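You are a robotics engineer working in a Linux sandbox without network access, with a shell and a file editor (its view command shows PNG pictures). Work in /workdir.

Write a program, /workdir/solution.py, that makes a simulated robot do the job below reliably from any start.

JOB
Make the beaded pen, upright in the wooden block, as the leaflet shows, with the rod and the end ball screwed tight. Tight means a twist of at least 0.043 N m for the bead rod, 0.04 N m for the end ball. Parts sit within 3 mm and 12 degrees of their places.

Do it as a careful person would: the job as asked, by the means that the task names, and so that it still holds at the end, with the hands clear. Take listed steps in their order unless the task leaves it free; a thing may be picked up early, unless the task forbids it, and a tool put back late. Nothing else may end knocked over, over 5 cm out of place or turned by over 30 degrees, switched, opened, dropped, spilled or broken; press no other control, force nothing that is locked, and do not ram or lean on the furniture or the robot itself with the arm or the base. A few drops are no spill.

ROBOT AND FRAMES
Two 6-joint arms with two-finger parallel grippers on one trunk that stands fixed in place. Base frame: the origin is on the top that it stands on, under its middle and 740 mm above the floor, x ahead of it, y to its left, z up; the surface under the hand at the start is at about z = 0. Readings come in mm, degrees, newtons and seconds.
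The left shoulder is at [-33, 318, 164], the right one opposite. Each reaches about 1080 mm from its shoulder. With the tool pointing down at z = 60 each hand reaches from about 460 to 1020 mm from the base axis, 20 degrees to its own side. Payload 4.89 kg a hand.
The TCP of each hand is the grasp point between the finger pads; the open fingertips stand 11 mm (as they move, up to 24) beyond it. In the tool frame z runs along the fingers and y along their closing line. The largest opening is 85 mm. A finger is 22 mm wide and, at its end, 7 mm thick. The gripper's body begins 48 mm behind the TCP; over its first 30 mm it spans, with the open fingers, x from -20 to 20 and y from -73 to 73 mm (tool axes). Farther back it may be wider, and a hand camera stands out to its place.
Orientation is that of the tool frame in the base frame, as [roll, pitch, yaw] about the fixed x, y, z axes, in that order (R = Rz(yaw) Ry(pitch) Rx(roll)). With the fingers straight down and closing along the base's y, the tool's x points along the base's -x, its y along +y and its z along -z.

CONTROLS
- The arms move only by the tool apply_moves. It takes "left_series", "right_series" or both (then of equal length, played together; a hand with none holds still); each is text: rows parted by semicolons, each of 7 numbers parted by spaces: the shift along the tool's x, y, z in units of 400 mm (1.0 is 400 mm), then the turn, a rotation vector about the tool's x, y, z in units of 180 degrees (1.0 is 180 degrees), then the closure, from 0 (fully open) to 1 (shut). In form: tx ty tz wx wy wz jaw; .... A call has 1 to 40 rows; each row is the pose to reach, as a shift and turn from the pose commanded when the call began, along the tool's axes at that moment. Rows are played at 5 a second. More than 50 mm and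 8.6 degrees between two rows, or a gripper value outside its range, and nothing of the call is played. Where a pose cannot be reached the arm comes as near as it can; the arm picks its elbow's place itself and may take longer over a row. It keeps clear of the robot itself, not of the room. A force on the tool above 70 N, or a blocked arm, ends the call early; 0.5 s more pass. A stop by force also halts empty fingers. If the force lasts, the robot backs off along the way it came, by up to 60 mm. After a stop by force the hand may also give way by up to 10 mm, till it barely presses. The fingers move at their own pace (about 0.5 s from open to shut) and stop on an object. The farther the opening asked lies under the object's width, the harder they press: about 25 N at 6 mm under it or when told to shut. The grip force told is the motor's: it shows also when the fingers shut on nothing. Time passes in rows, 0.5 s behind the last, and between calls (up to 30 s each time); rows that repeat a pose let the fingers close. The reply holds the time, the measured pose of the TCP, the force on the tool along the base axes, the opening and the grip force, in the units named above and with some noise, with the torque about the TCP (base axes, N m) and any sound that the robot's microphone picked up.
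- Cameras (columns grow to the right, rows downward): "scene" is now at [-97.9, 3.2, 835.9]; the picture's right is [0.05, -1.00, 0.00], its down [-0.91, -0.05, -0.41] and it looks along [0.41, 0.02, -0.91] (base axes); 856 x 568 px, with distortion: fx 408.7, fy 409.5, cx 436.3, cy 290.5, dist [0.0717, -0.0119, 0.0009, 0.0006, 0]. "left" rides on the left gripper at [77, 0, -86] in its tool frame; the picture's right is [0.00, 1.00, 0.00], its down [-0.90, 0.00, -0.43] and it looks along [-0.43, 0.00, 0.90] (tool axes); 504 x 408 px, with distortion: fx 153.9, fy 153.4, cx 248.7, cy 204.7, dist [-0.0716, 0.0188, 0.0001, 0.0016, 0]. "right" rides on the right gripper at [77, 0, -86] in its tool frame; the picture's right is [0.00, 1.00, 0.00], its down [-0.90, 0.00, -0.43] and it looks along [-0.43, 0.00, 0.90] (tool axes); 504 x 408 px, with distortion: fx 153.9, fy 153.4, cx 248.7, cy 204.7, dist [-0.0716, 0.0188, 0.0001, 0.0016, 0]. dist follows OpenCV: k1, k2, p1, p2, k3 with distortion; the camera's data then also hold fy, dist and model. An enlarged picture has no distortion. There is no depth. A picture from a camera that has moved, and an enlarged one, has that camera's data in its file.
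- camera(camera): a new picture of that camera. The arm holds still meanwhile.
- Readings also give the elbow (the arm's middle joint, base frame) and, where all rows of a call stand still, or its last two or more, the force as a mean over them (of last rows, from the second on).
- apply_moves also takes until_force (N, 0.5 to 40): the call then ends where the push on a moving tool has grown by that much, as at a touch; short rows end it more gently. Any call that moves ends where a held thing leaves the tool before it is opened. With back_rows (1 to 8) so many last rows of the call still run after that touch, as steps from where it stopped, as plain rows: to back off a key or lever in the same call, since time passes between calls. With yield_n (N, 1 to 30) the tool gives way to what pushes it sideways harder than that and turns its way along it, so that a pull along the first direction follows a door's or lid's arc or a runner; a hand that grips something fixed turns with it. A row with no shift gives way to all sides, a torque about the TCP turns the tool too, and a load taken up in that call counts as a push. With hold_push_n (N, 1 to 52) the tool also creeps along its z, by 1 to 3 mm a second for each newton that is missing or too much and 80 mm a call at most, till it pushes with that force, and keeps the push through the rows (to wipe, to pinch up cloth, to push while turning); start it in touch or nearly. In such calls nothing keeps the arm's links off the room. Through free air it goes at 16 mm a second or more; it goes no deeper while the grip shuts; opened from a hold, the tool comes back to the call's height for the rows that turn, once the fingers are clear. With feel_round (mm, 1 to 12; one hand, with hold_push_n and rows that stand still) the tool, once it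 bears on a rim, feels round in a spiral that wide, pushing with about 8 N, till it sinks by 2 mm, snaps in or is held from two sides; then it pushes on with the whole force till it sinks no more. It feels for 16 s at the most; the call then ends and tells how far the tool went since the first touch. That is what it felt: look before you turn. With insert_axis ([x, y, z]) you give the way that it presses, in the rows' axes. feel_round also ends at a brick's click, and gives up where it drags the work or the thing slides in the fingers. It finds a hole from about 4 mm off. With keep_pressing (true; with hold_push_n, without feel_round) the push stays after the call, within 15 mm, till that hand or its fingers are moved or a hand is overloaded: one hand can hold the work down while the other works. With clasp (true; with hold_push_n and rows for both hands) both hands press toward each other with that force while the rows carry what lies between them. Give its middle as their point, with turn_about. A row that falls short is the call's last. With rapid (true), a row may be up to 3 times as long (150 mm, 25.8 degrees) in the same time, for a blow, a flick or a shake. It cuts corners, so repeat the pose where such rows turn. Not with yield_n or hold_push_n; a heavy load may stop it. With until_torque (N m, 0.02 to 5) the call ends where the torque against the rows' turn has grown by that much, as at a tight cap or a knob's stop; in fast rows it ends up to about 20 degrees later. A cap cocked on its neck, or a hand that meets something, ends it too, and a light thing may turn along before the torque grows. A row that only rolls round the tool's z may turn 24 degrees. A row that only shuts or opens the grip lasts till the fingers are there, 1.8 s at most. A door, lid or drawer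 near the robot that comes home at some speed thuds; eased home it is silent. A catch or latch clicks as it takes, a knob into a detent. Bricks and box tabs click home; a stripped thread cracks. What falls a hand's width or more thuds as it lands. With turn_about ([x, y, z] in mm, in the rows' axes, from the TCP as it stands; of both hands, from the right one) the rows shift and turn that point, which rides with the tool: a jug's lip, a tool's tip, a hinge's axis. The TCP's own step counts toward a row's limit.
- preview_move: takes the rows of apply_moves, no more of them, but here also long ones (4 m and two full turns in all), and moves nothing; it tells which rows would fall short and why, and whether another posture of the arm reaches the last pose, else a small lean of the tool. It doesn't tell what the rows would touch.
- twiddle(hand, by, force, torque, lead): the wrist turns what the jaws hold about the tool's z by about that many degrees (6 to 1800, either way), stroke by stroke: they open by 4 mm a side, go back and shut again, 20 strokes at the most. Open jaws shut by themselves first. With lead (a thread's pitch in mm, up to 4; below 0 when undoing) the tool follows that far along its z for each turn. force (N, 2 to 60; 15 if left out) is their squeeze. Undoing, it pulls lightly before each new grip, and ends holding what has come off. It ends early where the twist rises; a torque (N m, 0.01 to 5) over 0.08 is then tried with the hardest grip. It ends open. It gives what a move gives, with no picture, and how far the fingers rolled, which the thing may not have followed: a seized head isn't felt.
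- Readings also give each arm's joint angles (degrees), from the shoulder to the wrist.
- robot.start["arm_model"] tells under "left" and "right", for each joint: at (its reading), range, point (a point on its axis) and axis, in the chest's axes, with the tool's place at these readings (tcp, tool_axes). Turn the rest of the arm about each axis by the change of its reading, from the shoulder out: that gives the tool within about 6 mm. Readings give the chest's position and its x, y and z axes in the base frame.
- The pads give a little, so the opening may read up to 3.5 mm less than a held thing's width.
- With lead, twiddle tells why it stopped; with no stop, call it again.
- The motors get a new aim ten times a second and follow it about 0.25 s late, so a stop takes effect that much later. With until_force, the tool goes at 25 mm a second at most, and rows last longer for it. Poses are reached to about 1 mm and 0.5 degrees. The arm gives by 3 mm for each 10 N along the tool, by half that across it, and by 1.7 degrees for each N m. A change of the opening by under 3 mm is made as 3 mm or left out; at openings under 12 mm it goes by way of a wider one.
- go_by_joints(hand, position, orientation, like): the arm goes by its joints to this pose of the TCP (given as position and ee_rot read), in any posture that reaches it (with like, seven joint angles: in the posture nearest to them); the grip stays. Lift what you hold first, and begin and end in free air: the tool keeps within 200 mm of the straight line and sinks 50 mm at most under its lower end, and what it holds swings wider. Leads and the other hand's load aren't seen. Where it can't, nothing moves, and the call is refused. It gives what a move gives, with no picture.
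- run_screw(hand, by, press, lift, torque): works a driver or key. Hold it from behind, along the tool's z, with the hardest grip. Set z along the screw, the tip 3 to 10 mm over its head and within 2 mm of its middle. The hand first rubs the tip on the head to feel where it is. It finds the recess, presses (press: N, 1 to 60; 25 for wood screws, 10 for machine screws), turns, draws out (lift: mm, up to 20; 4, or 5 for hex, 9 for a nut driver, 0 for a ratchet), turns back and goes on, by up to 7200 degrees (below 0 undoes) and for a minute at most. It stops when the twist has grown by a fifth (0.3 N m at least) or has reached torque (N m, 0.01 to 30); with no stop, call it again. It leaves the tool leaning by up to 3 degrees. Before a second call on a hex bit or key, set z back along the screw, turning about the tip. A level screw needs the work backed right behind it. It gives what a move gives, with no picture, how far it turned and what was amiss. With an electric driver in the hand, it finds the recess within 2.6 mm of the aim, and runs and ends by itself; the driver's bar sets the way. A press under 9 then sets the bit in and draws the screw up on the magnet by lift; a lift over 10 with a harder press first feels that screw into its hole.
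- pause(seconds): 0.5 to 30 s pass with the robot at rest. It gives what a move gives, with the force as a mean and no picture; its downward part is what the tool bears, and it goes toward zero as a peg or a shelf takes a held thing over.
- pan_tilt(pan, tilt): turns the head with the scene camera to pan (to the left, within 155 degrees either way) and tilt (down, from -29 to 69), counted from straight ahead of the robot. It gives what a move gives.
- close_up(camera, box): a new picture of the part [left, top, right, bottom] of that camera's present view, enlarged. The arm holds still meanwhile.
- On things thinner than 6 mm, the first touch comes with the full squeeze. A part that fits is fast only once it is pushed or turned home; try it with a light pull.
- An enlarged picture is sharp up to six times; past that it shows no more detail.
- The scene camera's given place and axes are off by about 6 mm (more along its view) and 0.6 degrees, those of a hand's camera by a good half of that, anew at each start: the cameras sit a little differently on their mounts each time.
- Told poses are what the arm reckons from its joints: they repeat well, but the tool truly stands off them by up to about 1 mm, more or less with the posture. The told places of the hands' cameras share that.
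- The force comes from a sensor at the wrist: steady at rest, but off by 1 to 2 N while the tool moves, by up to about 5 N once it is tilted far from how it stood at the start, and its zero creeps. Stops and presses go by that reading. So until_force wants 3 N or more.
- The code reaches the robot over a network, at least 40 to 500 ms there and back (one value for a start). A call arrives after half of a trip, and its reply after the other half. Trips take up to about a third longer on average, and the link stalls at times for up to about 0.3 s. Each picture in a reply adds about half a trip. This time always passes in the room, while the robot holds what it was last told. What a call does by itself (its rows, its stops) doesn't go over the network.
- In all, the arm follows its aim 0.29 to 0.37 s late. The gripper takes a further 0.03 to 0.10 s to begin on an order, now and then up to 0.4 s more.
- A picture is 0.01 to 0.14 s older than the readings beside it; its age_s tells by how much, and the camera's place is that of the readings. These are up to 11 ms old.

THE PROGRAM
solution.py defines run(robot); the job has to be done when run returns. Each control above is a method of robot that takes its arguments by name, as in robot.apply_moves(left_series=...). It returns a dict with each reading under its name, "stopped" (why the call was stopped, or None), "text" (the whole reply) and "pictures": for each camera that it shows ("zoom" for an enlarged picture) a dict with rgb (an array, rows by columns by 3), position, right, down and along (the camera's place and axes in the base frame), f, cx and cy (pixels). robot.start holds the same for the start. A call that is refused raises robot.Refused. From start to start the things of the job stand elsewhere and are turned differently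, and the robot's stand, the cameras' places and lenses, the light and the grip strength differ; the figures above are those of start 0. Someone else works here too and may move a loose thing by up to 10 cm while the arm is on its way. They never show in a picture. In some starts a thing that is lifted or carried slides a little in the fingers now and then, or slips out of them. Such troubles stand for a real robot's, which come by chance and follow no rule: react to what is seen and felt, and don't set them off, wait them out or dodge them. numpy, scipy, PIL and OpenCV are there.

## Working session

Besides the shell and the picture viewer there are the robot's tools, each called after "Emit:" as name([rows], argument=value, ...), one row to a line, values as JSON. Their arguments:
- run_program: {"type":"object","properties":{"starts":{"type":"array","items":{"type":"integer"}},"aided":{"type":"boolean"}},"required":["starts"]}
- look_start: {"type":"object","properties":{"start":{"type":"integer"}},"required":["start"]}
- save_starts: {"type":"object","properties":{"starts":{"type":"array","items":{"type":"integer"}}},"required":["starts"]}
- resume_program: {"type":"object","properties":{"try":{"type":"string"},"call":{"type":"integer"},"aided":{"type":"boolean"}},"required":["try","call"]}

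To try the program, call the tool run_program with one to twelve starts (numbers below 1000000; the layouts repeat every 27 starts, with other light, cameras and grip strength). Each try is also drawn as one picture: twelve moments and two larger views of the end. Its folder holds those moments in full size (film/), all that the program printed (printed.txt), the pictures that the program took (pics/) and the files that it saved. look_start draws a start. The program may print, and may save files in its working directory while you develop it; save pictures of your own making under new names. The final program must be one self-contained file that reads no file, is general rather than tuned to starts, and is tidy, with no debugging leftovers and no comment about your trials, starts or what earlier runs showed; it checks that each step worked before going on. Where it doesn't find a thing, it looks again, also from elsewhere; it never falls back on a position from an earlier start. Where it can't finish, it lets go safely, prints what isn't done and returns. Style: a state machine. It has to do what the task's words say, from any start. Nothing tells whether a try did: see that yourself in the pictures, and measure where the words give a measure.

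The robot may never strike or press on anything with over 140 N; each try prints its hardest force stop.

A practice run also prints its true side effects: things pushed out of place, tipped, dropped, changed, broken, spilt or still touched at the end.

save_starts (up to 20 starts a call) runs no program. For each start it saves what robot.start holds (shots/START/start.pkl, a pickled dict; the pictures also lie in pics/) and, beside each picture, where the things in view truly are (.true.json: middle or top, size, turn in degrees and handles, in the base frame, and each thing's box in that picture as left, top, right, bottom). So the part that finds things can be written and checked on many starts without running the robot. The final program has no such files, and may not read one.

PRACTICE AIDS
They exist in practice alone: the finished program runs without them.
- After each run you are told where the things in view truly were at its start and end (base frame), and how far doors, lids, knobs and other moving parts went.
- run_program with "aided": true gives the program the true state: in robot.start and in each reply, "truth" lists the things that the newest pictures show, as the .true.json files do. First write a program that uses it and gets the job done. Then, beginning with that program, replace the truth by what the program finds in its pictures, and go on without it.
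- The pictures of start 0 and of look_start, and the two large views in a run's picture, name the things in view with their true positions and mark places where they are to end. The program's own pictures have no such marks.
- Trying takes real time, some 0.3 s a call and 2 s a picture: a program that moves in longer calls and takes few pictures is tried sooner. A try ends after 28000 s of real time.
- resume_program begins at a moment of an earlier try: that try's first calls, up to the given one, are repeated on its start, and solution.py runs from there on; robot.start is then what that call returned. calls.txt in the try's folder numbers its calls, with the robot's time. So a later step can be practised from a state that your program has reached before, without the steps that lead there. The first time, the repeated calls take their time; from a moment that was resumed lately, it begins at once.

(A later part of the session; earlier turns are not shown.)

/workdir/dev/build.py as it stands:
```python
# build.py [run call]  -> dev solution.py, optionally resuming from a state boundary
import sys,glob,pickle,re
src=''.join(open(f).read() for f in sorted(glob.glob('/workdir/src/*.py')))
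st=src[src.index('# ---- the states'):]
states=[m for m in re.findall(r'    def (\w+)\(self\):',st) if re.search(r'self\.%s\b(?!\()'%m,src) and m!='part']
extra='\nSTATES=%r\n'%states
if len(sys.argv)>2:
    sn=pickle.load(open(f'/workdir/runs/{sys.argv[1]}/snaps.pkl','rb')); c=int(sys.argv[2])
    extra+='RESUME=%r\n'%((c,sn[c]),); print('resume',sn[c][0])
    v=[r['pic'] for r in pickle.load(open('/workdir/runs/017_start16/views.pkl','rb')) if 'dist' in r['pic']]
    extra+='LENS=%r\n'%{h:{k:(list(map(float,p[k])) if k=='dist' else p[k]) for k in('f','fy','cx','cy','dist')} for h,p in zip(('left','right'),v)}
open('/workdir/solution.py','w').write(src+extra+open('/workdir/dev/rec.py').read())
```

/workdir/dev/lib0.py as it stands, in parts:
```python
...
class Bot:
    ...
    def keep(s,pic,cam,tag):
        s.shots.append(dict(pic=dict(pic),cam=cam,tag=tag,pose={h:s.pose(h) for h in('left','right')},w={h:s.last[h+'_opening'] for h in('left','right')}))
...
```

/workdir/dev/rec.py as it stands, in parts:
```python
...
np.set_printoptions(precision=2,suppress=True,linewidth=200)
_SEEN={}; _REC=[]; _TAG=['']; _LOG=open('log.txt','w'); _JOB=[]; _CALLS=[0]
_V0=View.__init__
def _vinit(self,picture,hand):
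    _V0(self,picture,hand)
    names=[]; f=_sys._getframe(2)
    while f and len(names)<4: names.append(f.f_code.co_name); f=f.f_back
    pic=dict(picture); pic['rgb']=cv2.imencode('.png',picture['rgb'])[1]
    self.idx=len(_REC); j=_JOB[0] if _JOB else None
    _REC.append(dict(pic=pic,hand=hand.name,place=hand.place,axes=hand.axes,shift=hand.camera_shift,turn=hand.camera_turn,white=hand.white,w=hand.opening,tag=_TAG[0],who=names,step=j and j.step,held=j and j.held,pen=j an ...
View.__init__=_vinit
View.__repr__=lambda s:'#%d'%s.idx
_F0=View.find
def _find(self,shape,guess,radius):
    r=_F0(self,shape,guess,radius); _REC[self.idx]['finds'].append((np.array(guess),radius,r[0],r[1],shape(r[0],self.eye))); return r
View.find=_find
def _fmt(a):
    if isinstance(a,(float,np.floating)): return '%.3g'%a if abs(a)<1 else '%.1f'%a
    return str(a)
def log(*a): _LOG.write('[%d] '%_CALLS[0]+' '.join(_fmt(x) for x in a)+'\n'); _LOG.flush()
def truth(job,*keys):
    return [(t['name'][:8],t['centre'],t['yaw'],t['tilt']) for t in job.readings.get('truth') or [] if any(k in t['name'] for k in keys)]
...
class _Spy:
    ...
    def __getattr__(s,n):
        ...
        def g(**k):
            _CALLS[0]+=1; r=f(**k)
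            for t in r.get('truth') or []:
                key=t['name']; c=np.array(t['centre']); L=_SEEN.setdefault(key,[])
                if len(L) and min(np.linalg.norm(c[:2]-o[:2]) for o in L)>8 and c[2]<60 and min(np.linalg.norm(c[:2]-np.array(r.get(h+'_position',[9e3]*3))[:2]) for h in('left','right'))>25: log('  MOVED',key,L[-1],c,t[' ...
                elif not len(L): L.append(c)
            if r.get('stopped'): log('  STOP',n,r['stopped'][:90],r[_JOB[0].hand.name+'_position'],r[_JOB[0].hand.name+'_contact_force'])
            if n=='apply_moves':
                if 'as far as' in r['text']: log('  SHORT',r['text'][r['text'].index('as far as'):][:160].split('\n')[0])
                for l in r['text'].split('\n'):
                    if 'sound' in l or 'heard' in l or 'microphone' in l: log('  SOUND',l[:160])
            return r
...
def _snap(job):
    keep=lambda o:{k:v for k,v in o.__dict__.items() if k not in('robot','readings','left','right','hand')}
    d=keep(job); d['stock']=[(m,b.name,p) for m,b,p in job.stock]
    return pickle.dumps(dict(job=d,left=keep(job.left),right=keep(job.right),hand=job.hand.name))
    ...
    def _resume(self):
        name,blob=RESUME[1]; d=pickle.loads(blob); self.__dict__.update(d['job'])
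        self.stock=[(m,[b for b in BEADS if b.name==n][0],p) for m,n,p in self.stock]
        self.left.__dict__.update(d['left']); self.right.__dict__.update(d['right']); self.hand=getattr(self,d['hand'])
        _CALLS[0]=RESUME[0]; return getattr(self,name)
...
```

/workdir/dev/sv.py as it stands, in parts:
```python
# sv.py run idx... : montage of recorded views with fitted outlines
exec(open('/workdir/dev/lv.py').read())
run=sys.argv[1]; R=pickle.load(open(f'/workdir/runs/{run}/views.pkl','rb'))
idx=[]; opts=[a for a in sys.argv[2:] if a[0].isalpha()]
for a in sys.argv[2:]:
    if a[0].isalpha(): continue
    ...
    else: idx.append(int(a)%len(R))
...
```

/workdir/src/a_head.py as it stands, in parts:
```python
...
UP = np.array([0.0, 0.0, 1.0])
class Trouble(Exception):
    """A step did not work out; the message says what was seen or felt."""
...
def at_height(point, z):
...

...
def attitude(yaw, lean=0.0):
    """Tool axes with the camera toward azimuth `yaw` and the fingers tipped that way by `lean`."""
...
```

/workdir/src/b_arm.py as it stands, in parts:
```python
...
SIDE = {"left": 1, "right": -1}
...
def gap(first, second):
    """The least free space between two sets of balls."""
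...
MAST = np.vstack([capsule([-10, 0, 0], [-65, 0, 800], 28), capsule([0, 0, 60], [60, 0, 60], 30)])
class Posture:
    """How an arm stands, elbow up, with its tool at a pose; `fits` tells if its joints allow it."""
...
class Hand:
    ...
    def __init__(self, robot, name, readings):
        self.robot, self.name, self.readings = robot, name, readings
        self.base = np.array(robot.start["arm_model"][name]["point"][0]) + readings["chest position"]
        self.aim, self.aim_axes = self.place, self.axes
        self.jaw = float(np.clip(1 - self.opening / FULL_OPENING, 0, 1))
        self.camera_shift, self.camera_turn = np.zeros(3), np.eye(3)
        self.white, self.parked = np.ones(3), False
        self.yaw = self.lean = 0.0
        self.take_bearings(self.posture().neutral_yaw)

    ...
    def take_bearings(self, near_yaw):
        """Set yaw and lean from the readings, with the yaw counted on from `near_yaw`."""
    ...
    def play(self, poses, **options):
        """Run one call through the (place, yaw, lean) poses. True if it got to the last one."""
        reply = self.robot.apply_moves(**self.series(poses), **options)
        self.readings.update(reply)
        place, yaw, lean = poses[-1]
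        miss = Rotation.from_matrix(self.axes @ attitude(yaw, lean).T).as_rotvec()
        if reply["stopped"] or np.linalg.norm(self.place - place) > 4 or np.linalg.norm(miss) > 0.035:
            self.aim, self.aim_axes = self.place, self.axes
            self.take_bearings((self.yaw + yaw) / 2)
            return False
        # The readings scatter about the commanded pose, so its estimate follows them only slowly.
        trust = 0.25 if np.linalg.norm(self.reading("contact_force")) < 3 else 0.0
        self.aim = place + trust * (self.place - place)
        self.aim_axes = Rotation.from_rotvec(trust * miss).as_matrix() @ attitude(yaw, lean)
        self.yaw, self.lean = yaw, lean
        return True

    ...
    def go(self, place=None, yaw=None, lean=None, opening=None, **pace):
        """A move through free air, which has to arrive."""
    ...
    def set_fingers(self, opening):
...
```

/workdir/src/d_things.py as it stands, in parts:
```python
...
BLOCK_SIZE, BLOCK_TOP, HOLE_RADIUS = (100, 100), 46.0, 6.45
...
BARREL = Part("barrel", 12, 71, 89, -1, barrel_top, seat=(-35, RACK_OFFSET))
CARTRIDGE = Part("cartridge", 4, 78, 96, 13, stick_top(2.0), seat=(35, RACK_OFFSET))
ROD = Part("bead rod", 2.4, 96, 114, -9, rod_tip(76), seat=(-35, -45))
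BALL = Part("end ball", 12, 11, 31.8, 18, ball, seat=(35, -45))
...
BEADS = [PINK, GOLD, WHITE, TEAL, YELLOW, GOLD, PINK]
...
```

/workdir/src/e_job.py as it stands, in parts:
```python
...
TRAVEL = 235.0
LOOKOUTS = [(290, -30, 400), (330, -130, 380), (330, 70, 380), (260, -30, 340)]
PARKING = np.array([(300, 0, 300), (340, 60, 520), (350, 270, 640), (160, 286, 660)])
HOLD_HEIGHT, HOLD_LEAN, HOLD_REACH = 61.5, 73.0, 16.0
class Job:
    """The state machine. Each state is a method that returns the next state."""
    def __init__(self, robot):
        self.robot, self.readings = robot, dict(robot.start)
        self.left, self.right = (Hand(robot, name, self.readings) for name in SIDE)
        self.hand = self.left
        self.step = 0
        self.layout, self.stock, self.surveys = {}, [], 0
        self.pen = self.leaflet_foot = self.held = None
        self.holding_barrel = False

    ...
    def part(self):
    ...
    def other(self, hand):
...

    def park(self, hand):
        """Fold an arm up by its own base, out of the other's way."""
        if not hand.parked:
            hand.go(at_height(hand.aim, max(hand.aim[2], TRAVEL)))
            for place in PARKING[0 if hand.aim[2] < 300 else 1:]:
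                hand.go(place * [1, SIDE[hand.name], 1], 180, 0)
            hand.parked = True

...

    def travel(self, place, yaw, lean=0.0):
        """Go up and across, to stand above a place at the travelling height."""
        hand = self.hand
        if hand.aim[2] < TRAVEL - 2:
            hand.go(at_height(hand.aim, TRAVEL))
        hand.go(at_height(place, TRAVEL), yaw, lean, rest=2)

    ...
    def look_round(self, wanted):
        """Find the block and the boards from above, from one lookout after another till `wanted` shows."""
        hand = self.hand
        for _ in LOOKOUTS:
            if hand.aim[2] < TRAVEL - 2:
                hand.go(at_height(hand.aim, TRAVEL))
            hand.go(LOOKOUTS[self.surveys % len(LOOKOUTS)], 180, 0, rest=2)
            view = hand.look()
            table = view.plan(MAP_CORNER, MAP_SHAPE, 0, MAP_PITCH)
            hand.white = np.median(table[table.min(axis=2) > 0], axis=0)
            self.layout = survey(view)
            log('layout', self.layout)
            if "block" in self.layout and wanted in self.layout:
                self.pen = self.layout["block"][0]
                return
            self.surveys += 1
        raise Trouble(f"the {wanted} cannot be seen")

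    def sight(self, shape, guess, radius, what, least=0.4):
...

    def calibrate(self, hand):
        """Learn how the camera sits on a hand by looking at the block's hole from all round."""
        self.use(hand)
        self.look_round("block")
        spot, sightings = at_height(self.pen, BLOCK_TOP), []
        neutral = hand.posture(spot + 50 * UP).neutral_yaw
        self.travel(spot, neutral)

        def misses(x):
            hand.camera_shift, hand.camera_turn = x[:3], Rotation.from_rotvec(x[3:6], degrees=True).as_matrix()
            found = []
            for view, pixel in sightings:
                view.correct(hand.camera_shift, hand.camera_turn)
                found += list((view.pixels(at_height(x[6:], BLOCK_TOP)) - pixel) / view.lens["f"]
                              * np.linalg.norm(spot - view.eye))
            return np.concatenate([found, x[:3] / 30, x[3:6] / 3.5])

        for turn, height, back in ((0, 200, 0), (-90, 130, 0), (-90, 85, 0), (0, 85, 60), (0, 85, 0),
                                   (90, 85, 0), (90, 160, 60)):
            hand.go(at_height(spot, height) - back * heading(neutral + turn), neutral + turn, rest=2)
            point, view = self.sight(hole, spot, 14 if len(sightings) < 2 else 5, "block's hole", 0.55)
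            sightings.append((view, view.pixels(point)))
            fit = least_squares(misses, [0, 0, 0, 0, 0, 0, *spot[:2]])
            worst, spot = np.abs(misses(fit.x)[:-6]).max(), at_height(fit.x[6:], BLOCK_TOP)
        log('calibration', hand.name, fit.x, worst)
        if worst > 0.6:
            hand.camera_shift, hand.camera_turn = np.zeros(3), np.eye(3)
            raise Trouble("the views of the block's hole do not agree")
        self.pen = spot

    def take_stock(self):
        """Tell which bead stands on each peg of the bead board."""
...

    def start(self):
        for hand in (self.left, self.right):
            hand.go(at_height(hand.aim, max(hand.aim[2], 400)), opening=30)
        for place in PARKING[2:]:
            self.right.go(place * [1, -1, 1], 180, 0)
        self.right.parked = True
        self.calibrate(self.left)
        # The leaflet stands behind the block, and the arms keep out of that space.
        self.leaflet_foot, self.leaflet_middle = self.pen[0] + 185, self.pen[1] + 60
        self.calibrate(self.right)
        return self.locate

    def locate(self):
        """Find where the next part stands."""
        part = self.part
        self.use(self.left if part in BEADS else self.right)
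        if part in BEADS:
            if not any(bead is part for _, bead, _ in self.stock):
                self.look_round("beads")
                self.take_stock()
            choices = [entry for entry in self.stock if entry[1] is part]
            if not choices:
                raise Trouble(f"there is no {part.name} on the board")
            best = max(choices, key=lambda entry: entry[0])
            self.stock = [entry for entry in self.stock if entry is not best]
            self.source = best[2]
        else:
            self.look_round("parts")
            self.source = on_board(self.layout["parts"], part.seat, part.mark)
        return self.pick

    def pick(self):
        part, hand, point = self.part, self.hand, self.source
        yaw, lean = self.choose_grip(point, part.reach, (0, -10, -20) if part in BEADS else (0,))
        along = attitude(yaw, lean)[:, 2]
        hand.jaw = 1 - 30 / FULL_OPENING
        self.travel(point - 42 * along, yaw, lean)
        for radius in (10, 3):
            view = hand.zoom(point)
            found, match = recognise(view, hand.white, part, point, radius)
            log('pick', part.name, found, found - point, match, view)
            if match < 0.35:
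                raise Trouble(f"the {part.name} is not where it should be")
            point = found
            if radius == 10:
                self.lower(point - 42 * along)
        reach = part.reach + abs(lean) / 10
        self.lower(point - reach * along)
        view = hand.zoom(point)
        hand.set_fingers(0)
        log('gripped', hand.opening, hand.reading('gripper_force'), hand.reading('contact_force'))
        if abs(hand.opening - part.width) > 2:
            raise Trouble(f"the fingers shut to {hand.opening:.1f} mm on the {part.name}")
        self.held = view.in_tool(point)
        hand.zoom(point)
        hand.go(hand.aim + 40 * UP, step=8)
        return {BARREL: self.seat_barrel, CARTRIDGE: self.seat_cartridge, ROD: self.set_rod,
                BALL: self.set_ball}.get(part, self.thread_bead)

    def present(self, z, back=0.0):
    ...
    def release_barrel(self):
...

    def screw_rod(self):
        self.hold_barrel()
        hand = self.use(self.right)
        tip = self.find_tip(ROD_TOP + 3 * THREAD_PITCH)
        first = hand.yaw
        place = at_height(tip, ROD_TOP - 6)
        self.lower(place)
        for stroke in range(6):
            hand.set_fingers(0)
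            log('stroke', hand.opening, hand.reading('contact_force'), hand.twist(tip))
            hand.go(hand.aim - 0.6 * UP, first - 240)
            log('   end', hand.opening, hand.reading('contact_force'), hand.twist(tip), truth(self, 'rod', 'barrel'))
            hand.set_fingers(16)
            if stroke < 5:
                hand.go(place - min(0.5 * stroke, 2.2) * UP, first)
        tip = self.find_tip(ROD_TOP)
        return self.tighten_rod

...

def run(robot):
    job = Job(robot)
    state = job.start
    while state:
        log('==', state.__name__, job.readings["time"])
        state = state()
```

Emit:
run_program(starts=[0,2], aided=true)

```text
start 0: the program crashed; ended at 26 s after 13 calls; force stops 0; side effects: none; picture: runs/028_start0/film.png
truly, at the start (base frame, mm): wooden pen block middle [232.0, -26.0, 23.0], turned -94.0 degrees; short pen barrel middle [322.0, 233.0, 54.0], turned -91.0 degrees; brass ink cartridge middle [322.0, 163.0, 57.0], turned -91.0 degrees; pink bead middle [244.0, -161.0, 31.0], turned -72.0 degrees; gold spacer middle [328.0, -244.0, 28.0], turned -72.0 degrees; white bead middle [208.0, -228.0, 32.0], turned -72.0 degrees; big teal bead middle [260.0, -211.0, 34.0], turned -72.0 degrees; yellow bead middle [297.0, -145.0, 32.0], turned -72.0 degrees; gold spacer middle [192.0, -178.0, 28.0], turned -72.0 degrees; pink bead middle [276.0, -260.0, 31.0], turned -72.0 degrees; bead rod middle [237.0, 234.0, 66.0], turned -91.0 degrees; end ball middle [237.0, 164.0, 32.0], turned -91.0 degrees; beaded pen leaflet middle [557.0, -8.0, 133.0], turned -92.0 degrees; black bead middle [313.0, -194.0, 31.0], turned -72.0 degrees; mica tub middle [615.0, -620.0, 35.0], turned -74.0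 degrees; bead board middle [260.0, -211.0, 16.0], turned -72.0 degrees
truly, at the end (base frame, mm): wooden pen block middle [306.0, -25.0, 23.0], turned -92.0 degrees; short pen barrel middle [322.0, 233.0, 54.0], turned -91.0 degrees; pink bead middle [244.0, -161.0, 31.0], turned -72.0 degrees; gold spacer middle [328.0, -244.0, 28.0], turned -72.0 degrees; white bead middle [208.0, -228.0, 32.0], turned -72.0 degrees; big teal bead middle [260.0, -211.0, 34.0], turned -72.0 degrees; yellow bead middle [297.0, -145.0, 32.0], turned -72.0 degrees; gold spacer middle [192.0, -178.0, 28.0], turned -72.0 degrees; pink bead middle [276.0, -260.0, 31.0], turned -72.0 degrees; bead rod middle [237.0, 234.0, 66.0], turned -91.0 degrees; end ball middle [237.0, 164.0, 32.0], turned -91.0 degrees; black bead middle [313.0, -194.0, 31.0], turned -72.0 degrees; bead board middle [260.0, -211.0, 16.0], turned -72.0 degrees; pen parts board middle [282.0, 198.0, 24.0], turned -91.0 degrees; red bead middle [224.0, -277.0, 32.0], turned -72.0 degrees; beaded pen leaflet middle [557.0, -8.0, 133.0], turned -92.0 degrees
Traceback (most recent call last):
  File "solution.py", line 1059, in run
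    try: _run(_Spy(robot))
         ~~~~^^^^^^^^^^^^^
  File "solution.py", line 988, in run
    state = state()
  File "solution.py", line 703, in start
    self.calibrate(self.left)
    ~~~~~~~~~~~~~~^^^^^^^^^^^
  File "solution.py", line 671, in calibrate
    point, view = self.sight(hole, spot, 14 if len(sightings) < 2 else 5, "block's hole", 0.55)
                  ~~~~~~~~~~^^^^^^^^^^^^^^^^^^^^^^^^^^^^^^^^^^^^^^^^^^^^^^^^^^^^^^^^^^^^^^^^^^^
  File "solution.py", line 648, in sight
    raise Trouble(f"the {what} is not where it should be")
<run_path>.Trouble: the block's hole is not where it should be

start 2: the program crashed; ended at 30 s after 14 calls; force stops 0; side effects: none; picture: runs/028_start2/film.png
truly, at the start (base frame, mm): wooden pen block middle [171.0, -177.0, 23.0], turned -95.0 degrees; short pen barrel middle [284.0, 81.0, 54.0], turned -65.0 degrees; brass ink cartridge middle [314.0, 18.0, 57.0], turned -65.0 degrees; pink bead middle [229.0, -292.0, 31.0], turned -85.0 degrees; gold spacer middle [294.0, -390.0, 28.0], turned -85.0 degrees; white bead middle [179.0, -349.0, 32.0], turned -85.0 degrees; big teal bead middle [234.0, -344.0, 34.0], turned -85.0 degrees; yellow bead middle [284.0, -287.0, 32.0], turned -85.0 degrees; gold spacer middle [175.0, -297.0, 28.0], turned -85.0 degrees; pink bead middle [239.0, -395.0, 31.0], turned -85.0 degrees; bead rod middle [207.0, 45.0, 66.0], turned -65.0 degrees; end ball middle [236.0, -19.0, 32.0], turned -65.0 degrees; beaded pen leaflet middle [510.0, -111.0, 133.0], turned -87.0 degrees; pen parts board middle [262.0, 32.0, 24.0], turned -65.0 degrees; purple t-shirt middle [51.0, -840.0, 28.0], its own corners (two of the hem, then the upper outer ends) [[33.0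, -903.0, 2.0], [120.0, -874.0, 2.0], [147.0, -844.0, 1.0], [-31.0, -884.0, 1.0]], the middle of its top edge [72.0, -740.0, 2.0], 20% lying open; mica tub middle [565.0, -770.0, 35.0], turned -74.0 degrees
truly, at the end (base frame, mm): wooden pen block middle [171.0, -177.0, 23.0], turned -95.0 degrees; short pen barrel middle [284.0, 81.0, 54.0], turned -65.0 degrees; brass ink cartridge middle [314.0, 18.0, 57.0], turned -65.0 degrees; white bead middle [179.0, -349.0, 32.0], turned -85.0 degrees; big teal bead middle [234.0, -344.0, 34.0], turned -85.0 degrees; yellow bead middle [284.0, -287.0, 32.0], turned -85.0 degrees; gold spacer middle [175.0, -297.0, 28.0], turned -85.0 degrees; pink bead middle [239.0, -395.0, 31.0], turned -85.0 degrees; bead rod middle [207.0, 45.0, 66.0], turned -65.0 degrees; end ball middle [236.0, -19.0, 32.0], turned -65.0 degrees; bead board middle [234.0, -344.0, 16.0], turned -85.0 degrees; red bead middle [184.0, -401.0, 32.0], turned -85.0 degrees; pen parts board middle [262.0, 32.0, 24.0], turned -65.0 degrees; beaded pen leaflet middle [510.0, -111.0, 133.0], turned -87.0 degrees
Traceback (most recent call last):
  File "solution.py", line 1059, in run
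    try: _run(_Spy(robot))
         ~~~~^^^^^^^^^^^^^
  File "solution.py", line 988, in run
    state = state()
  File "solution.py", line 703, in start
    self.calibrate(self.left)
    ~~~~~~~~~~~~~~^^^^^^^^^^^
  File "solution.py", line 670, in calibrate
    hand.go(at_height(spot, height) - back * heading(neutral + turn), neutral + turn, rest=2)
    ~~~~~~~^^^^^^^^^^^^^^^^^^^^^^^^^^^^^^^^^^^^^^^^^^^^^^^^^^^^^^^^^^^^^^^^^^^^^^^^^^^^^^^^^^
  File "solution.py", line 210, in go
    raise Trouble(f"the {self.name} hand did not arrive ({self.readings['stopped'] or 'it fell short'})")
<run_path>.Trouble: the left hand did not arrive (it fell short)
```

```bash
cd /workdir; for d in runs/028_*; do echo $d; grep 'STOP\|MOVED\|SHORT\|SOUND' $d/log.txt | cut -c1-220; tail -25 $d/log.txt | cut -c1-260; done
```

```text
runs/028_start0
[12]   MOVED wooden pen block [232. -26.  23.] [306. -25.  23.] -92.0 0
[0] == start 0
[6] board 0.266 [ 141. -246.] 107.5 -0.0451
[6] board 0.614 [285. 195.] 90.0 -0.591
[6] board 0.674 [ 261. -207.] 107.5 0.014
[6] layout {'block': (array([237., -27.,   0.]), 85.0), 'parts': (array([285., 195.,   0.]), np.float64(270.0)), 'beads': (array([ 261., -207.,    0.]), np.float64(107.5))}
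[9] sight block's hole [231.97 -27.63  46.  ] [-5.03 -0.63  0.  ] 0.847 #1
[11] sight block's hole [231.75 -23.55  46.  ] [-0.22  4.08  0.  ] 0.828 #2
[12]   MOVED wooden pen block [232. -26.  23.] [306. -25.  23.] -92.0 0
[13] sight block's hole [229.45 -29.33  46.  ] [-4.44 -3.95  0.  ] 0.0985 #3
runs/028_start2
[14]   SHORT as far as the arm can: row 9 (row 9: the arm would meet the other arm; short by 3.0 mm and 5.0 degrees)
[0] == start 0
[6] board 0.29 [ 141. -195.] 90.0 -0.3
[6] board 0.321 [ 162. -345.] 92.5 -0.115
[6] board 0.713 [261.  33.] 115.0 -0.605
[6] layout {'block': (array([ 171., -174.,    0.]), 85.0), 'beads': (array([ 162., -345.,    0.]), np.float64(272.5)), 'parts': (array([261.,  33.,   0.]), np.float64(295.0))}
[9] sight block's hole [ 173.68 -175.88   46.  ] [ 2.68 -1.88  0.  ] 0.873 #1
[11] sight block's hole [ 172.95 -179.47   46.  ] [-0.73 -3.59  0.  ] 0.862 #2
[13] sight block's hole [ 171.84 -177.11   46.  ] [ 0.32  0.29 -0.  ] 0.793 #3
[14]   SHORT as far as the arm can: row 9 (row 9: the arm would meet the other arm; short by 3.0 mm and 5.0 degrees)
```

```bash
cd /workdir && grep 'turn\|cap\|open' runs/025_start0/log.txt | cut -c1-190 | sed 's/short pe/b/;s/bead rod/r/'; python3 - <<'E'
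exec(open('/workdir/dev/lv.py').read())
B={1:np.array([60,420,164.]),-1:np.array([60,-420,164.])}
def P(s,p,y,lean=0): return Posture(B[s],np.array(p,float),attitude(y,lean),30)
def ymax(p,y,lean=0):
    Q=P(1,p,y,lean); W=np.vstack([Q.root[len(Q.root)//2:],Q.limb,Q.wrist]); return round((W[:,1]+W[:,3]).max())
path=[((300,0,300),180),((300,40,520),160),((220,110,660),140),((90,140,690),125)]
R=P(-1,(90,-140,690),235); L=P(1,(90,140,690),125); print(R.fits,R.neutral_yaw,gap(R.whole,MAST),gap(R.whole,L.whole))
for (a,ya),(b,yb) in zip(path,path[1:]):
    S=[(np.array(a)+(np.array(b)-a)*t,ya+(yb-ya)*t) for t in np.linspace(0,1,6)]
    print([(ymax(*s),round(gap(P(1,*s).whole,R.whole)),bool(P(1,*s).fits)) for s in S])
print('lookouts L',[round(gap(P(1,p,180).whole,R.whole)) for p in LOOKOUTS],'R',[round(gap(P(-1,p,180).whole,L.whole)) for p in LOOKOUTS])
for z in (235,300,340):
  print(z,[round(gap(P(1,(x,y,z),P(1,(x,y,z),180).neutral_yaw).whole,R.whole)) for x in (130,200,330) for y in (-100,-200,-300,-390)])
E
python3 dev/sv.py 025_start0 17 18 21 22 27 28 31 32 37 38 40
```

```text
right joints allow a turn about the tool's z of: [170.0, -170.0]
[113] sight rod's cap [237.2  -20.52 127.82] [-0.65 -0.39  0.  ] 0.706 #40
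[180] sight rod's cap [232.07 -26.59  96.  ] [-1.13 -0.92  0.  ] 0.621 #49
[184] cap 12.0 [-1.1 -0.8  0.2] -0.0243
[185]    turn 275.0 [-0.9 -0.7 -0.4] 0.00757 [('b', [233.0, -26.0, 46.0], -92.0, 0), ('r', [232.0, -26.0, 124.0], -82.0, 0)]
[186]    turn 270.0 [-0.7 -1.1 -0.7] 0.0594 [('b', [232.0, -26.0, 46.0], -92.0, 0), ('r', [232.0, -26.0, 124.0], -87.0, 0)]
[187]    turn 265.0 [-1.7 -1.2 -0.8] 0.0229 [('b', [233.0, -26.0, 46.0], -93.0, 0), ('r', [232.0, -26.0, 124.0], -92.0, 0)]
[188]    turn 260.0 [-1.  -0.7 -1.2] 0.0887 [('b', [232.0, -26.0, 46.0], -93.0, 0), ('r', [232.0, -26.0, 124.0], -97.0, 0)]
[189]    turn 255.0 [-1.2 -1.3 -1.1] 0.109 [('b', [232.0, -26.0, 46.0], -93.0, 0), ('r', [232.0, -26.0, 124.0], -102.0, 0)]
[190]    turn 250.0 [-1.1 -0.5 -1.2] 0.128 [('b', [232.0, -26.0, 46.0], -93.0, 0), ('r', [232.0, -26.0, 124.0], -102.0, 0)]
[191]    turn 245.0 [-1.3 -0.9 -1.2] 0.109 [('b', [233.0, -26.0, 46.0], -93.0, 0), ('r', [232.0, -26.0, 124.0], -102.0, 0)]
[192]    turn 240.0 [-0.5 -1.1 -1.4] 0.116 [('b', [233.0, -26.0, 46.0], -93.0, 0), ('r', [232.0, -26.0, 124.0], -102.0, 0)]
[193]    turn 235.0 [-0.3 -1.2 -1.8] 0.119 [('b', [233.0, -26.0, 46.0], -93.0, 0), ('r', [232.0, -26.0, 124.0], -102.0, 0)]
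[194]    turn 230.0 [-1.2 -1.  -1.8] 0.143 [('b', [233.0, -26.0, 46.0], -93.0, 0), ('r', [232.0, -26.0, 124.0], -102.0, 0)]
[195]    turn 225.0 [-0.6 -0.7 -1.6] 0.156 [('b', [232.0, -26.0, 46.0], -93.0, 0), ('r', [232.0, -26.0, 124.0], -102.0, 0)]
[196]    turn 220.0 [-0.4 -0.7 -1.5] 0.168 [('b', [232.0, -26.0, 46.0], -93.0, 0), ('r', [232.0, -26.0, 124.0], -102.0, 0)]
[197]    open 0.0534
True 235.46992195350936 115.04653357380934 179.5234253308405
[(488, 218, True), (494, 207, True), (497, 204, True), (497, 198, True), (493, 193, True), (485, 191, True)]
[(485, 191, True), (489, 190, True), (490, 190, True), (490, 189, True), (486, 186, True), (479, 185, True)]
[(479, 185, True), (486, 180, True), (492, 176, True), (498, 174, True), (502, 175, True), (504, 180, True)]
lookouts L [167, 142, 260, 156] R [205, 298, 173, 196]
235 [136, 132, 60, -3, 156, 156, 98, 58, 232, 205, 199, 180]
300 [75, 74, 77, 18, 104, 97, 96, 81, 191, 158, 163, 195]
340 [41, 40, 48, 10, 77, 62, 61, 70, 171, 135, 141, 178]
```

View /workdir/tmp/a.png

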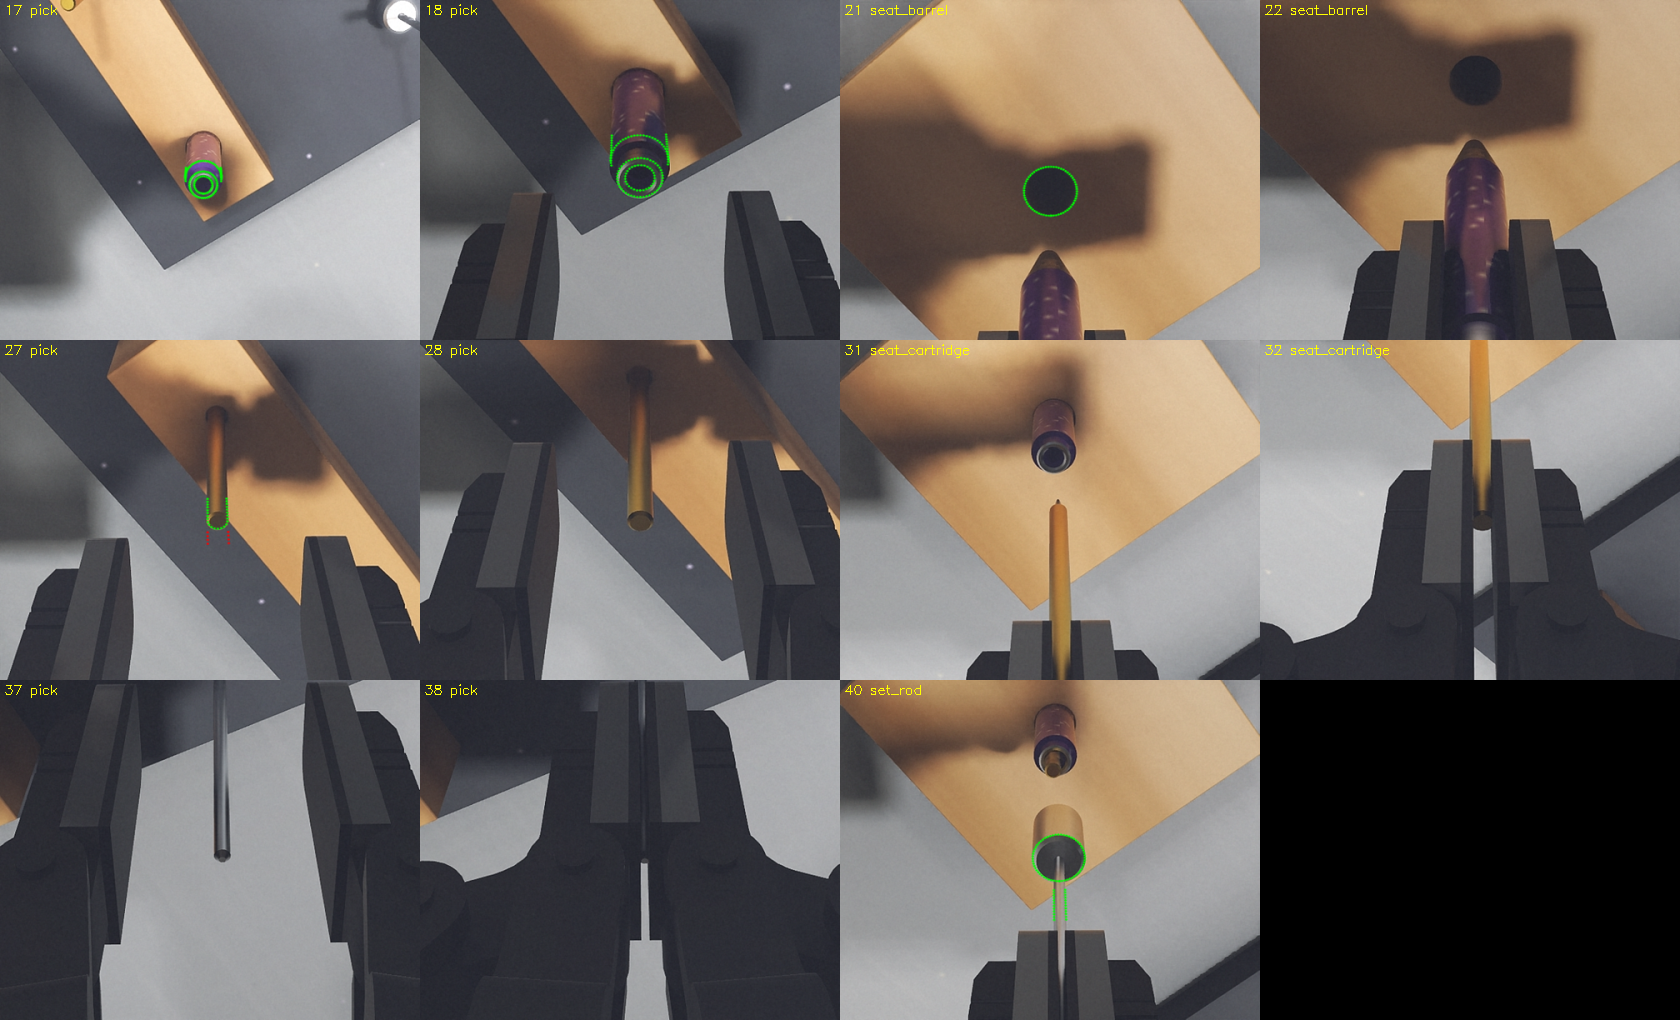

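```bash
cd /workdir && python3 - <<'E'
def sub(f,a,b,n=1):
    s=open(f).read(); assert s.count(a)>=1,(f,a); open(f,'w').write(s.replace(a,b))
J='src/e_job.py'
sub(J,"PARKING = np.array([(300, 0, 300), (340, 60, 520), (350, 270, 640), (160, 286, 660)])",
"# The left hand's way to its parking place, as x, y, z and yaw. It keeps the elbow in, off a wall beside the robot.\nPARKING = [(300, 0, 300, 160), (300, 40, 520, 160), (220, 110, 660, 140), (90, 140, 690, 125)]")
s=open(J).read()
a=s.index('    def park(self, hand):'); b=s.index('    def travel(self')
s=s[:a]+'''    def follow(self, hand, way):
        side = SIDE[hand.name]
        for x, y, z, yaw in way:
            hand.go([x, side * y, z], 180 + side * (yaw - 180), 0)

    def park(self, hand):
        """Raise an arm over its own base, out of the other's way."""
        if not hand.parked:
            self.rise(hand)
            self.follow(hand, PARKING[hand.aim[2] > 320:])
            hand.parked = True

    def use(self, hand):
        """Make a hand the working one."""
        if not self.holding_barrel:
            self.park(self.other(hand))
        if hand.parked:
            self.follow(hand, PARKING[-2:0:-1])
        hand.parked, self.hand = False, hand
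        return hand

    def rise(self, hand):
        if hand.aim[2] < TRAVEL - 2:
            hand.go(at_height(hand.aim, TRAVEL))

'''+s[b:]
s=s.replace('''        if hand.aim[2] < TRAVEL - 2:
            hand.go(at_height(hand.aim, TRAVEL))
        hand.go(at_height(place''','''        self.rise(hand)
        hand.go(at_height(place''').replace('''            if hand.aim[2] < TRAVEL - 2:
                hand.go(at_height(hand.aim, TRAVEL))
            hand.go(LOOK''','''            self.rise(hand)
            hand.go(LOOK''')
a=s.index('    def start(self):'); b=s.index('    def locate(self):')
s=s[:a]+'''    def start(self):
        for hand in (self.left, self.right):
            hand.go(at_height(hand.aim, max(hand.aim[2], 400)), opening=30)
        self.follow(self.right, [(330, 330, 620, 170), *PARKING[2:]])
        self.right.parked = True
        return self.calibrate

    def calibrate(self):
        self.again = self.calibrate
        for hand in (self.left, self.right):
            if not hand.calibrated:
                self.calibrate_camera(hand)
        return self.locate

    def recover(self):
        hand = self.hand
        if self.held is not None and hand.set_fingers(0) < self.part.width - 2:
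            log('LOST', self.part.name, truth(self, self.part.name))
            self.held, self.again = None, self.locate
        if self.held is None:
            hand.set_fingers(max(30, hand.opening))
        if self.holding_barrel:
            self.release_barrel()
        self.use(hand)
        self.stock = []
        self.look_round("block")
        log(truth(self, self.part.name))
        return self.again

'''+s[b:]
s=s.replace("    def calibrate(self, hand):","    def calibrate_camera(self, hand):")
s=s.replace('''        self.pen = spot

''','''        self.pen, hand.calibrated = spot, True

''')
s=s.replace('''        spot, sightings = at_height(self.pen, BLOCK_TOP), []
''','''        spot, sightings = at_height(self.pen, BLOCK_TOP), []
        hand.camera_shift, hand.camera_turn = np.zeros(3), np.eye(3)
''').replace('''            hand.camera_shift, hand.camera_turn = np.zeros(3), np.eye(3)
            raise''','''            raise''')
s=s.replace('''                self.pen = self.layout["block"][0]
''','''                self.pen = self.layout["block"][0]
                if self.leaflet_foot is None:
                    # The leaflet stands behind the block, and the arms keep out of that space.
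                    self.leaflet_foot, self.leaflet_middle = self.pen[0] + 185, self.pen[1] + 60
''')
s=s.replace('''        part = self.part
        self.use(self.left if part in BEADS''','''        part, self.again = self.part, self.locate
        self.use(self.left if part in BEADS''')
s=s.replace('''        hand.go(hand.aim + 40 * UP, step=8)
        return {BARREL: self.seat_barrel, CARTRIDGE: self.seat_cartridge, ROD: self.set_rod,
                BALL: self.set_ball}.get(part, self.thread_bead)
''','''        self.again = {BARREL: self.seat_barrel, CARTRIDGE: self.seat_cartridge, ROD: self.set_rod,
                      BALL: self.set_ball}.get(part, self.thread_bead)
        hand.go(hand.aim + 40 * UP, step=8)
        return self.again
''')
s=s.replace('''    def screw_rod(self):
''','''    def screw_rod(self):
        self.again = self.screw_rod
''')
s=s[:s.index('def run(robot):')]+'''def run(robot):
    job = Job(robot)
    state = job.start
    troubles = Counter()
    while state:
        log('==', state.__name__, job.readings["time"])
        try:
            state = state()
        except Trouble as trouble:
            print(f"{job.part.name}: {trouble}")
            log('TROUBLE', trouble)
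            troubles[job.step] += 1
            state = job.recover if troubles[job.step] < 3 else None
'''
open(J,'w').write(s)
sub('src/b_arm.py',"self.white, self.parked = np.ones(3), False","self.white, self.parked, self.calibrated = np.ones(3), False, False")
sub('src/b_arm.py','''            self.take_bearings((self.yaw + yaw) / 2)
''','''            self.take_bearings((self.yaw + yaw) / 2)
            if "left the tool" in (reply["stopped"] or ""):
                raise Trouble(f"it slipped out of the {self.name} hand")
''')
r=open('dev/rec.py').read()
r=r.replace('''            if r.get('stopped'): log(''','''            j=_JOB[0]
            if j.held is None: _INHAND.clear()
            elif r.get('truth') and j.hand.name+'_position' in r:
                c=[t for t in r['truth'] if j.part.name in t['name']]; P=np.array(r[j.hand.name+'_position'])
                if c:
                    t=min(c,key=lambda t:np.linalg.norm(t['centre']-P)); A=Rotation.from_euler('xyz',r[j.hand.name+'_ee_rot'],degrees=True).as_matrix()
                    q=np.array([*(A.T@(t['centre']-P)),t['tilt']])
                    if np.linalg.norm(q[:3])<80:
                        if not _INHAND: _INHAND.append(q)
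                        elif np.abs(q-_INHAND[-1]).max()>1.9: log('  SLID',j.part.name,_INHAND[-1],q,'at',P); _INHAND.append(q)
            if r.get('stopped'): log(''').replace("_SEEN={};","_INHAND=[]; _SEEN={};")
r=r.replace("d=keep(job);","d=keep(job); d['again']=getattr(d.get('again'),'__name__','locate');").replace("        self.stock=[(m,[b","        self.again=getattr(self,self.again); self.stock=[(m,[b")
open('dev/rec.py','w').write(r)
E
cat > dev/ev.sh <<'E'
# ev.sh N [tail]: events of the runs numbered N
for d in /workdir/runs/$1_*; do echo "## $(basename $d) $(tail -1 $d/calls.txt)"; grep 'STOP\|MOVED\|SHORT\|SOUND\|SLID\|LOST\|TROUBLE\|NOTE' $d/log.txt | sed 's/apply_moves stopped in//;s/the force on the tool changed by as much as was asked; the/touch/' | cut -c1-200; [ -n "$2" ] && tail -$2 $d/log.txt | cut -c1-230; done; true
E
python3 dev/build.py
```

```text
(no output)
```

Emit:
run_program(starts=[0,2], aided=true)

```text
start 0: the program crashed; ended at 70 s after 36 calls; force stops 0; side effects: none; picture: runs/029_start0/film.png
truly, at the start (base frame, mm): wooden pen block middle [232.0, -26.0, 23.0], turned -94.0 degrees; short pen barrel middle [322.0, 233.0, 54.0], turned -91.0 degrees; brass ink cartridge middle [322.0, 163.0, 57.0], turned -91.0 degrees; pink bead middle [244.0, -161.0, 31.0], turned -72.0 degrees; gold spacer middle [328.0, -244.0, 28.0], turned -72.0 degrees; white bead middle [208.0, -228.0, 32.0], turned -72.0 degrees; big teal bead middle [260.0, -211.0, 34.0], turned -72.0 degrees; yellow bead middle [297.0, -145.0, 32.0], turned -72.0 degrees; gold spacer middle [192.0, -178.0, 28.0], turned -72.0 degrees; pink bead middle [276.0, -260.0, 31.0], turned -72.0 degrees; bead rod middle [237.0,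 234.0, 66.0], turned -91.0 degrees; end ball middle [237.0, 164.0, 32.0], turned -91.0 degrees; beaded pen leaflet middle [557.0, -8.0, 133.0], turned -92.0 degrees; black bead middle [313.0, -194.0, 31.0], turned -72.0 degrees; mica tub middle [615.0, -620.0, 35.0], turned -74.0 degrees; bead board middle [260.0, -211.0, 16.0], turned -72.0 degrees
truly, at the end (base frame, mm): wooden pen block middle [232.0, -26.0, 23.0], turned -94.0 degrees; short pen barrel middle [322.0, 233.0, 54.0], turned -91.0 degrees; brass ink cartridge middle [322.0, 163.0, 57.0], turned -91.0 degrees; pink bead middle [244.0, -161.0, 31.0], turned -72.0 degrees; gold spacer middle [328.0, -244.0, 28.0], turned -72.0 degrees; white bead middle [208.0, -228.0, 32.0], turned -72.0 degrees; big teal bead middle [260.0, -211.0, 34.0], turned -72.0 degrees; yellow bead middle [297.0, -145.0, 32.0], turned -72.0 degrees; gold spacer middle [192.0, -178.0, 28.0], turned -72.0 degrees; pink bead middle [276.0, -260.0, 31.0], turned -72.0 degrees; bead rod middle [237.0, 234.0, 66.0], turned -91.0 degrees; end ball middle [237.0, 164.0, 32.0], turned -91.0 degrees; pen parts board middle [282.0, 198.0, 24.0], turned -91.0 degrees; black bead middle [313.0, -194.0, 31.0], turned -72.0 degrees; beaded pen leaflet middle [557.0, -8.0, 133.0], turned -92.0 degrees; bead board middle [260.0, -211.0, 16.0], turned -72.0 degrees
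barrel: the block's hole is not where it should be
Traceback (most recent call last):
  File "solution.py", line 1106, in run
    try: _run(_Spy(robot))
         ~~~~^^^^^^^^^^^^^
  File "solution.py", line 1020, in run
    state = state()
  File "solution.py", line 1095, in g
    _SNAPS[_CALLS[0]]=(f.__name__,_snap(self)); return f(self)
                                                       ~^^^^^^
  File "solution.py", line 719, in calibrate
    self.calibrate_camera(hand)
    ~~~~~~~~~~~~~~~~~~~~~^^^^^^
  File "solution.py", line 664, in calibrate_camera
    self.use(hand)
    ~~~~~~~~^^^^^^
  File "solution.py", line 586, in use
    self.park(self.other(hand))
    ~~~~~~~~~^^^^^^^^^^^^^^^^^^
  File "solution.py", line 580, in park
    self.follow(hand, PARKING[hand.aim[2] > 320:])
                      ~~~~~~~^^^^^^^^^^^^^^^^^^^^
TypeError: slice indices must be integers or None or have an __index__ method

start 2: the program crashed; ended at 46 s after 23 calls; force stops 0; side effects: none; picture: runs/029_start2/film.png
truly, at the start (base frame, mm): wooden pen block middle [171.0, -177.0, 23.0], turned -95.0 degrees; short pen barrel middle [284.0, 81.0, 54.0], turned -65.0 degrees; brass ink cartridge middle [314.0, 18.0, 57.0], turned -65.0 degrees; pink bead middle [229.0, -292.0, 31.0], turned -85.0 degrees; gold spacer middle [294.0, -390.0, 28.0], turned -85.0 degrees; white bead middle [179.0, -349.0, 32.0], turned -85.0 degrees; big teal bead middle [234.0, -344.0, 34.0], turned -85.0 degrees; yellow bead middle [284.0, -287.0, 32.0], turned -85.0 degrees; gold spacer middle [175.0, -297.0, 28.0], turned -85.0 degrees; pink bead middle [239.0, -395.0, 31.0], turned -85.0 degrees; bead rod middle [207.0, 45.0, 66.0], turned -65.0 degrees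; end ball middle [236.0, -19.0, 32.0], turned -65.0 degrees; beaded pen leaflet middle [510.0, -111.0, 133.0], turned -87.0 degrees; pen parts board middle [262.0, 32.0, 24.0], turned -65.0 degrees; purple t-shirt middle [51.0, -840.0, 28.0], its own corners (two of the hem, then the upper outer ends) [[33.0, -903.0, 2.0], [120.0, -874.0, 2.0], [147.0, -844.0, 1.0], [-31.0, -884.0, 1.0]], the middle of its top edge [72.0, -740.0, 2.0], 20% lying open; mica tub middle [565.0, -770.0, 35.0], turned -74.0 degrees
truly, at the end (base frame, mm): wooden pen block middle [171.0, -177.0, 23.0], turned -95.0 degrees; short pen barrel middle [284.0, 81.0, 54.0], turned -65.0 degrees; brass ink cartridge middle [314.0, 18.0, 57.0], turned -65.0 degrees; pink bead middle [229.0, -292.0, 31.0], turned -85.0 degrees; white bead middle [179.0, -349.0, 32.0], turned -85.0 degrees; big teal bead middle [234.0, -344.0, 34.0], turned -85.0 degrees; yellow bead middle [284.0, -287.0, 32.0], turned -85.0 degrees; gold spacer middle [175.0, -297.0, 28.0], turned -85.0 degrees; pink bead middle [239.0, -395.0, 31.0], turned -85.0 degrees; bead rod middle [207.0, 45.0, 66.0], turned -65.0 degrees; end ball middle [236.0, -19.0, 32.0], turned -65.0 degrees; black bead middle [289.0, -338.0, 31.0], turned -85.0 degrees; pen parts board middle [262.0, 32.0, 24.0], turned -65.0 degrees; bead board middle [234.0, -344.0, 16.0], turned -85.0 degrees; beaded pen leaflet middle [510.0, -111.0, 133.0], turned -87.0 degrees; red bead middle [184.0, -401.0, 32.0], turned -85.0 degrees
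Traceback (most recent call last):
  File "solution.py", line 1106, in run
    try: _run(_Spy(robot))
         ~~~~^^^^^^^^^^^^^
  File "solution.py", line 1020, in run
    state = state()
  File "solution.py", line 1095, in g
    _SNAPS[_CALLS[0]]=(f.__name__,_snap(self)); return f(self)
                                                       ~^^^^^^
  File "solution.py", line 719, in calibrate
    self.calibrate_camera(hand)
    ~~~~~~~~~~~~~~~~~~~~~^^^^^^
  File "solution.py", line 664, in calibrate_camera
    self.use(hand)
    ~~~~~~~~^^^^^^
  File "solution.py", line 586, in use
    self.park(self.other(hand))
    ~~~~~~~~~^^^^^^^^^^^^^^^^^^
  File "solution.py", line 580, in park
    self.follow(hand, PARKING[hand.aim[2] > 320:])
                      ~~~~~~~^^^^^^^^^^^^^^^^^^^^
TypeError: slice indices must be integers or None or have an __index__ method
```

```bash
cd /workdir; sh dev/ev.sh 029 22
```

```text
## 029_start0 36 70.2 s apply_moves
[14] TROUBLE the block's hole is not where it should be
[12] sight block's hole [231.79 -23.76  46.  ] [-0.27  3.8   0.  ] 0.737 #2
[14] sight block's hole [234.62 -24.47  46.  ] [0.8  0.96 0.  ] 0.535 #3
[14] TROUBLE the block's hole is not where it should be
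[14] == recover 27.5
[18] board 0.238 [  84. -357.] 172.5 -0.0356
[18] board 0.582 [282. 195.] 90.0 -0.633
[18] board 0.684 [ 261. -204.] 107.5 0.00281
[18] layout {'block': (array([234., -24.,   0.]), 85.0), 'parts': (array([282., 195.,   0.]), np.float64(270.0)), 'beads': (array([ 261., -204.,    0.]), np.float64(107.5))}
[18] [('short pe', [322.0, 233.0, 54.0], -91.0, 0)]
[18] == calibrate 36.4
[20] board 0.233 [  78. -348.] 0 0.0708
[20] board 0.561 [285. 198.] 90.0 -0.637
[20] board 0.684 [ 261. -204.] 107.5 0.0106
[20] layout {'block': (array([234., -24.,   0.]), 85.0), 'parts': (array([285., 198.,   0.]), np.float64(270.0)), 'beads': (array([ 261., -204.,    0.]), np.float64(107.5))}
[23] sight block's hole [232.06 -27.49  46.  ] [-1.94 -3.49  0.  ] 0.82 #6
[25] sight block's hole [231.66 -23.63  46.  ] [-0.39  3.86  0.  ] 0.748 #7
[27] sight block's hole [234.56 -24.4   46.  ] [0.79 0.87 0.  ] 0.572 #8
[29] sight block's hole [233.51 -26.14  46.  ] [ 0.34 -0.76  0.  ] 0.708 #9
[31] sight block's hole [232.89 -24.87  46.  ] [-0.43  0.59  0.  ] 0.704 #10
[33] sight block's hole [232.96 -25.35  46.  ] [-0.02  0.06  0.  ] 0.763 #11
[35] sight block's hole [232.74 -25.48  46.  ] [-0.23 -0.08  0.  ] 0.882 #12
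[35] calibration left [  2.78   2.85  -7.27   0.17   0.12   0.02 232.95 -25.44] 0.116
## 029_start2 23 45.4 s apply_moves
[0] == start 0
[5] == calibrate 11.4
[7] board 0.26 [  99. -348.] 92.5 -0.0792
[7] board 0.367 [ 234. -339.] 95.0 0.0125
[7] board 0.723 [261.  33.] 115.0 -0.606
[7] layout {'block': (array([ 171., -174.,    0.]), 85.0), 'beads': (array([ 234., -339.,    0.]), np.float64(95.0)), 'parts': (array([261.,  33.,   0.]), np.float64(295.0))}
[10] sight block's hole [ 173.73 -175.95   46.  ] [ 2.73 -1.95  0.  ] 0.878 #1
[12] sight block's hole [ 172.88 -179.32   46.  ] [-0.85 -3.37 -0.  ] 0.871 #2
[14] sight block's hole [ 172.16 -177.01   46.  ] [0.54 0.29 0.  ] 0.831 #3
[16] sight block's hole [ 171.39 -177.02   46.  ] [0.15 0.19 0.  ] 0.744 #4
[18] sight block's hole [ 171.53 -177.02   46.  ] [0.28 0.13 0.  ] 0.758 #5
[20] sight block's hole [ 171.15 -177.34   46.  ] [-0.16 -0.34 -0.  ] 0.781 #6
[22] sight block's hole [ 170.74 -176.99   46.  ] [-0.55  0.12  0.  ] 0.89 #7
[22] calibration left [  -0.21   -2.58   -2.41    0.1     0.16   -0.11  171.2  -177.18] 0.274
```

```bash
cd /workdir && python3 - <<'E'
def sub(f,a,b,n=1):
    s=open(f).read(); assert s.count(a)>=1,(f,a); open(f,'w').write(s.replace(a,b))
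J='src/e_job.py'
sub(J,"PARKING[hand.aim[2] > 320:]","PARKING[1:] if hand.aim[2] > 320 else PARKING")
sub(J,"hole\", 0.55)","hole\")")
sub(J,"LOOKOUTS = [(290, -30, 400), (330, -130, 380), (330, 70, 380), (260, -30, 340)]","LOOKOUTS = [(290, 100, 380), (320, 180, 330), (330, 0, 400), (280, -80, 380)]")
sub(J,"            hand.go(LOOKOUTS[self.surveys % len(LOOKOUTS)], 180, 0, rest=2)\n","            x, beyond, z = LOOKOUTS[self.surveys % len(LOOKOUTS)]\n            hand.go([x, self.pen[1] - SIDE[hand.name] * beyond, z], 180, 0, rest=2)\n")
sub(J,"        self.pen = self.leaflet_foot = self.held = None\n","        self.pen, self.leaflet_foot, self.held = np.zeros(3), None, None\n")
E
python3 dev/build.py
```

```text
(no output)
```

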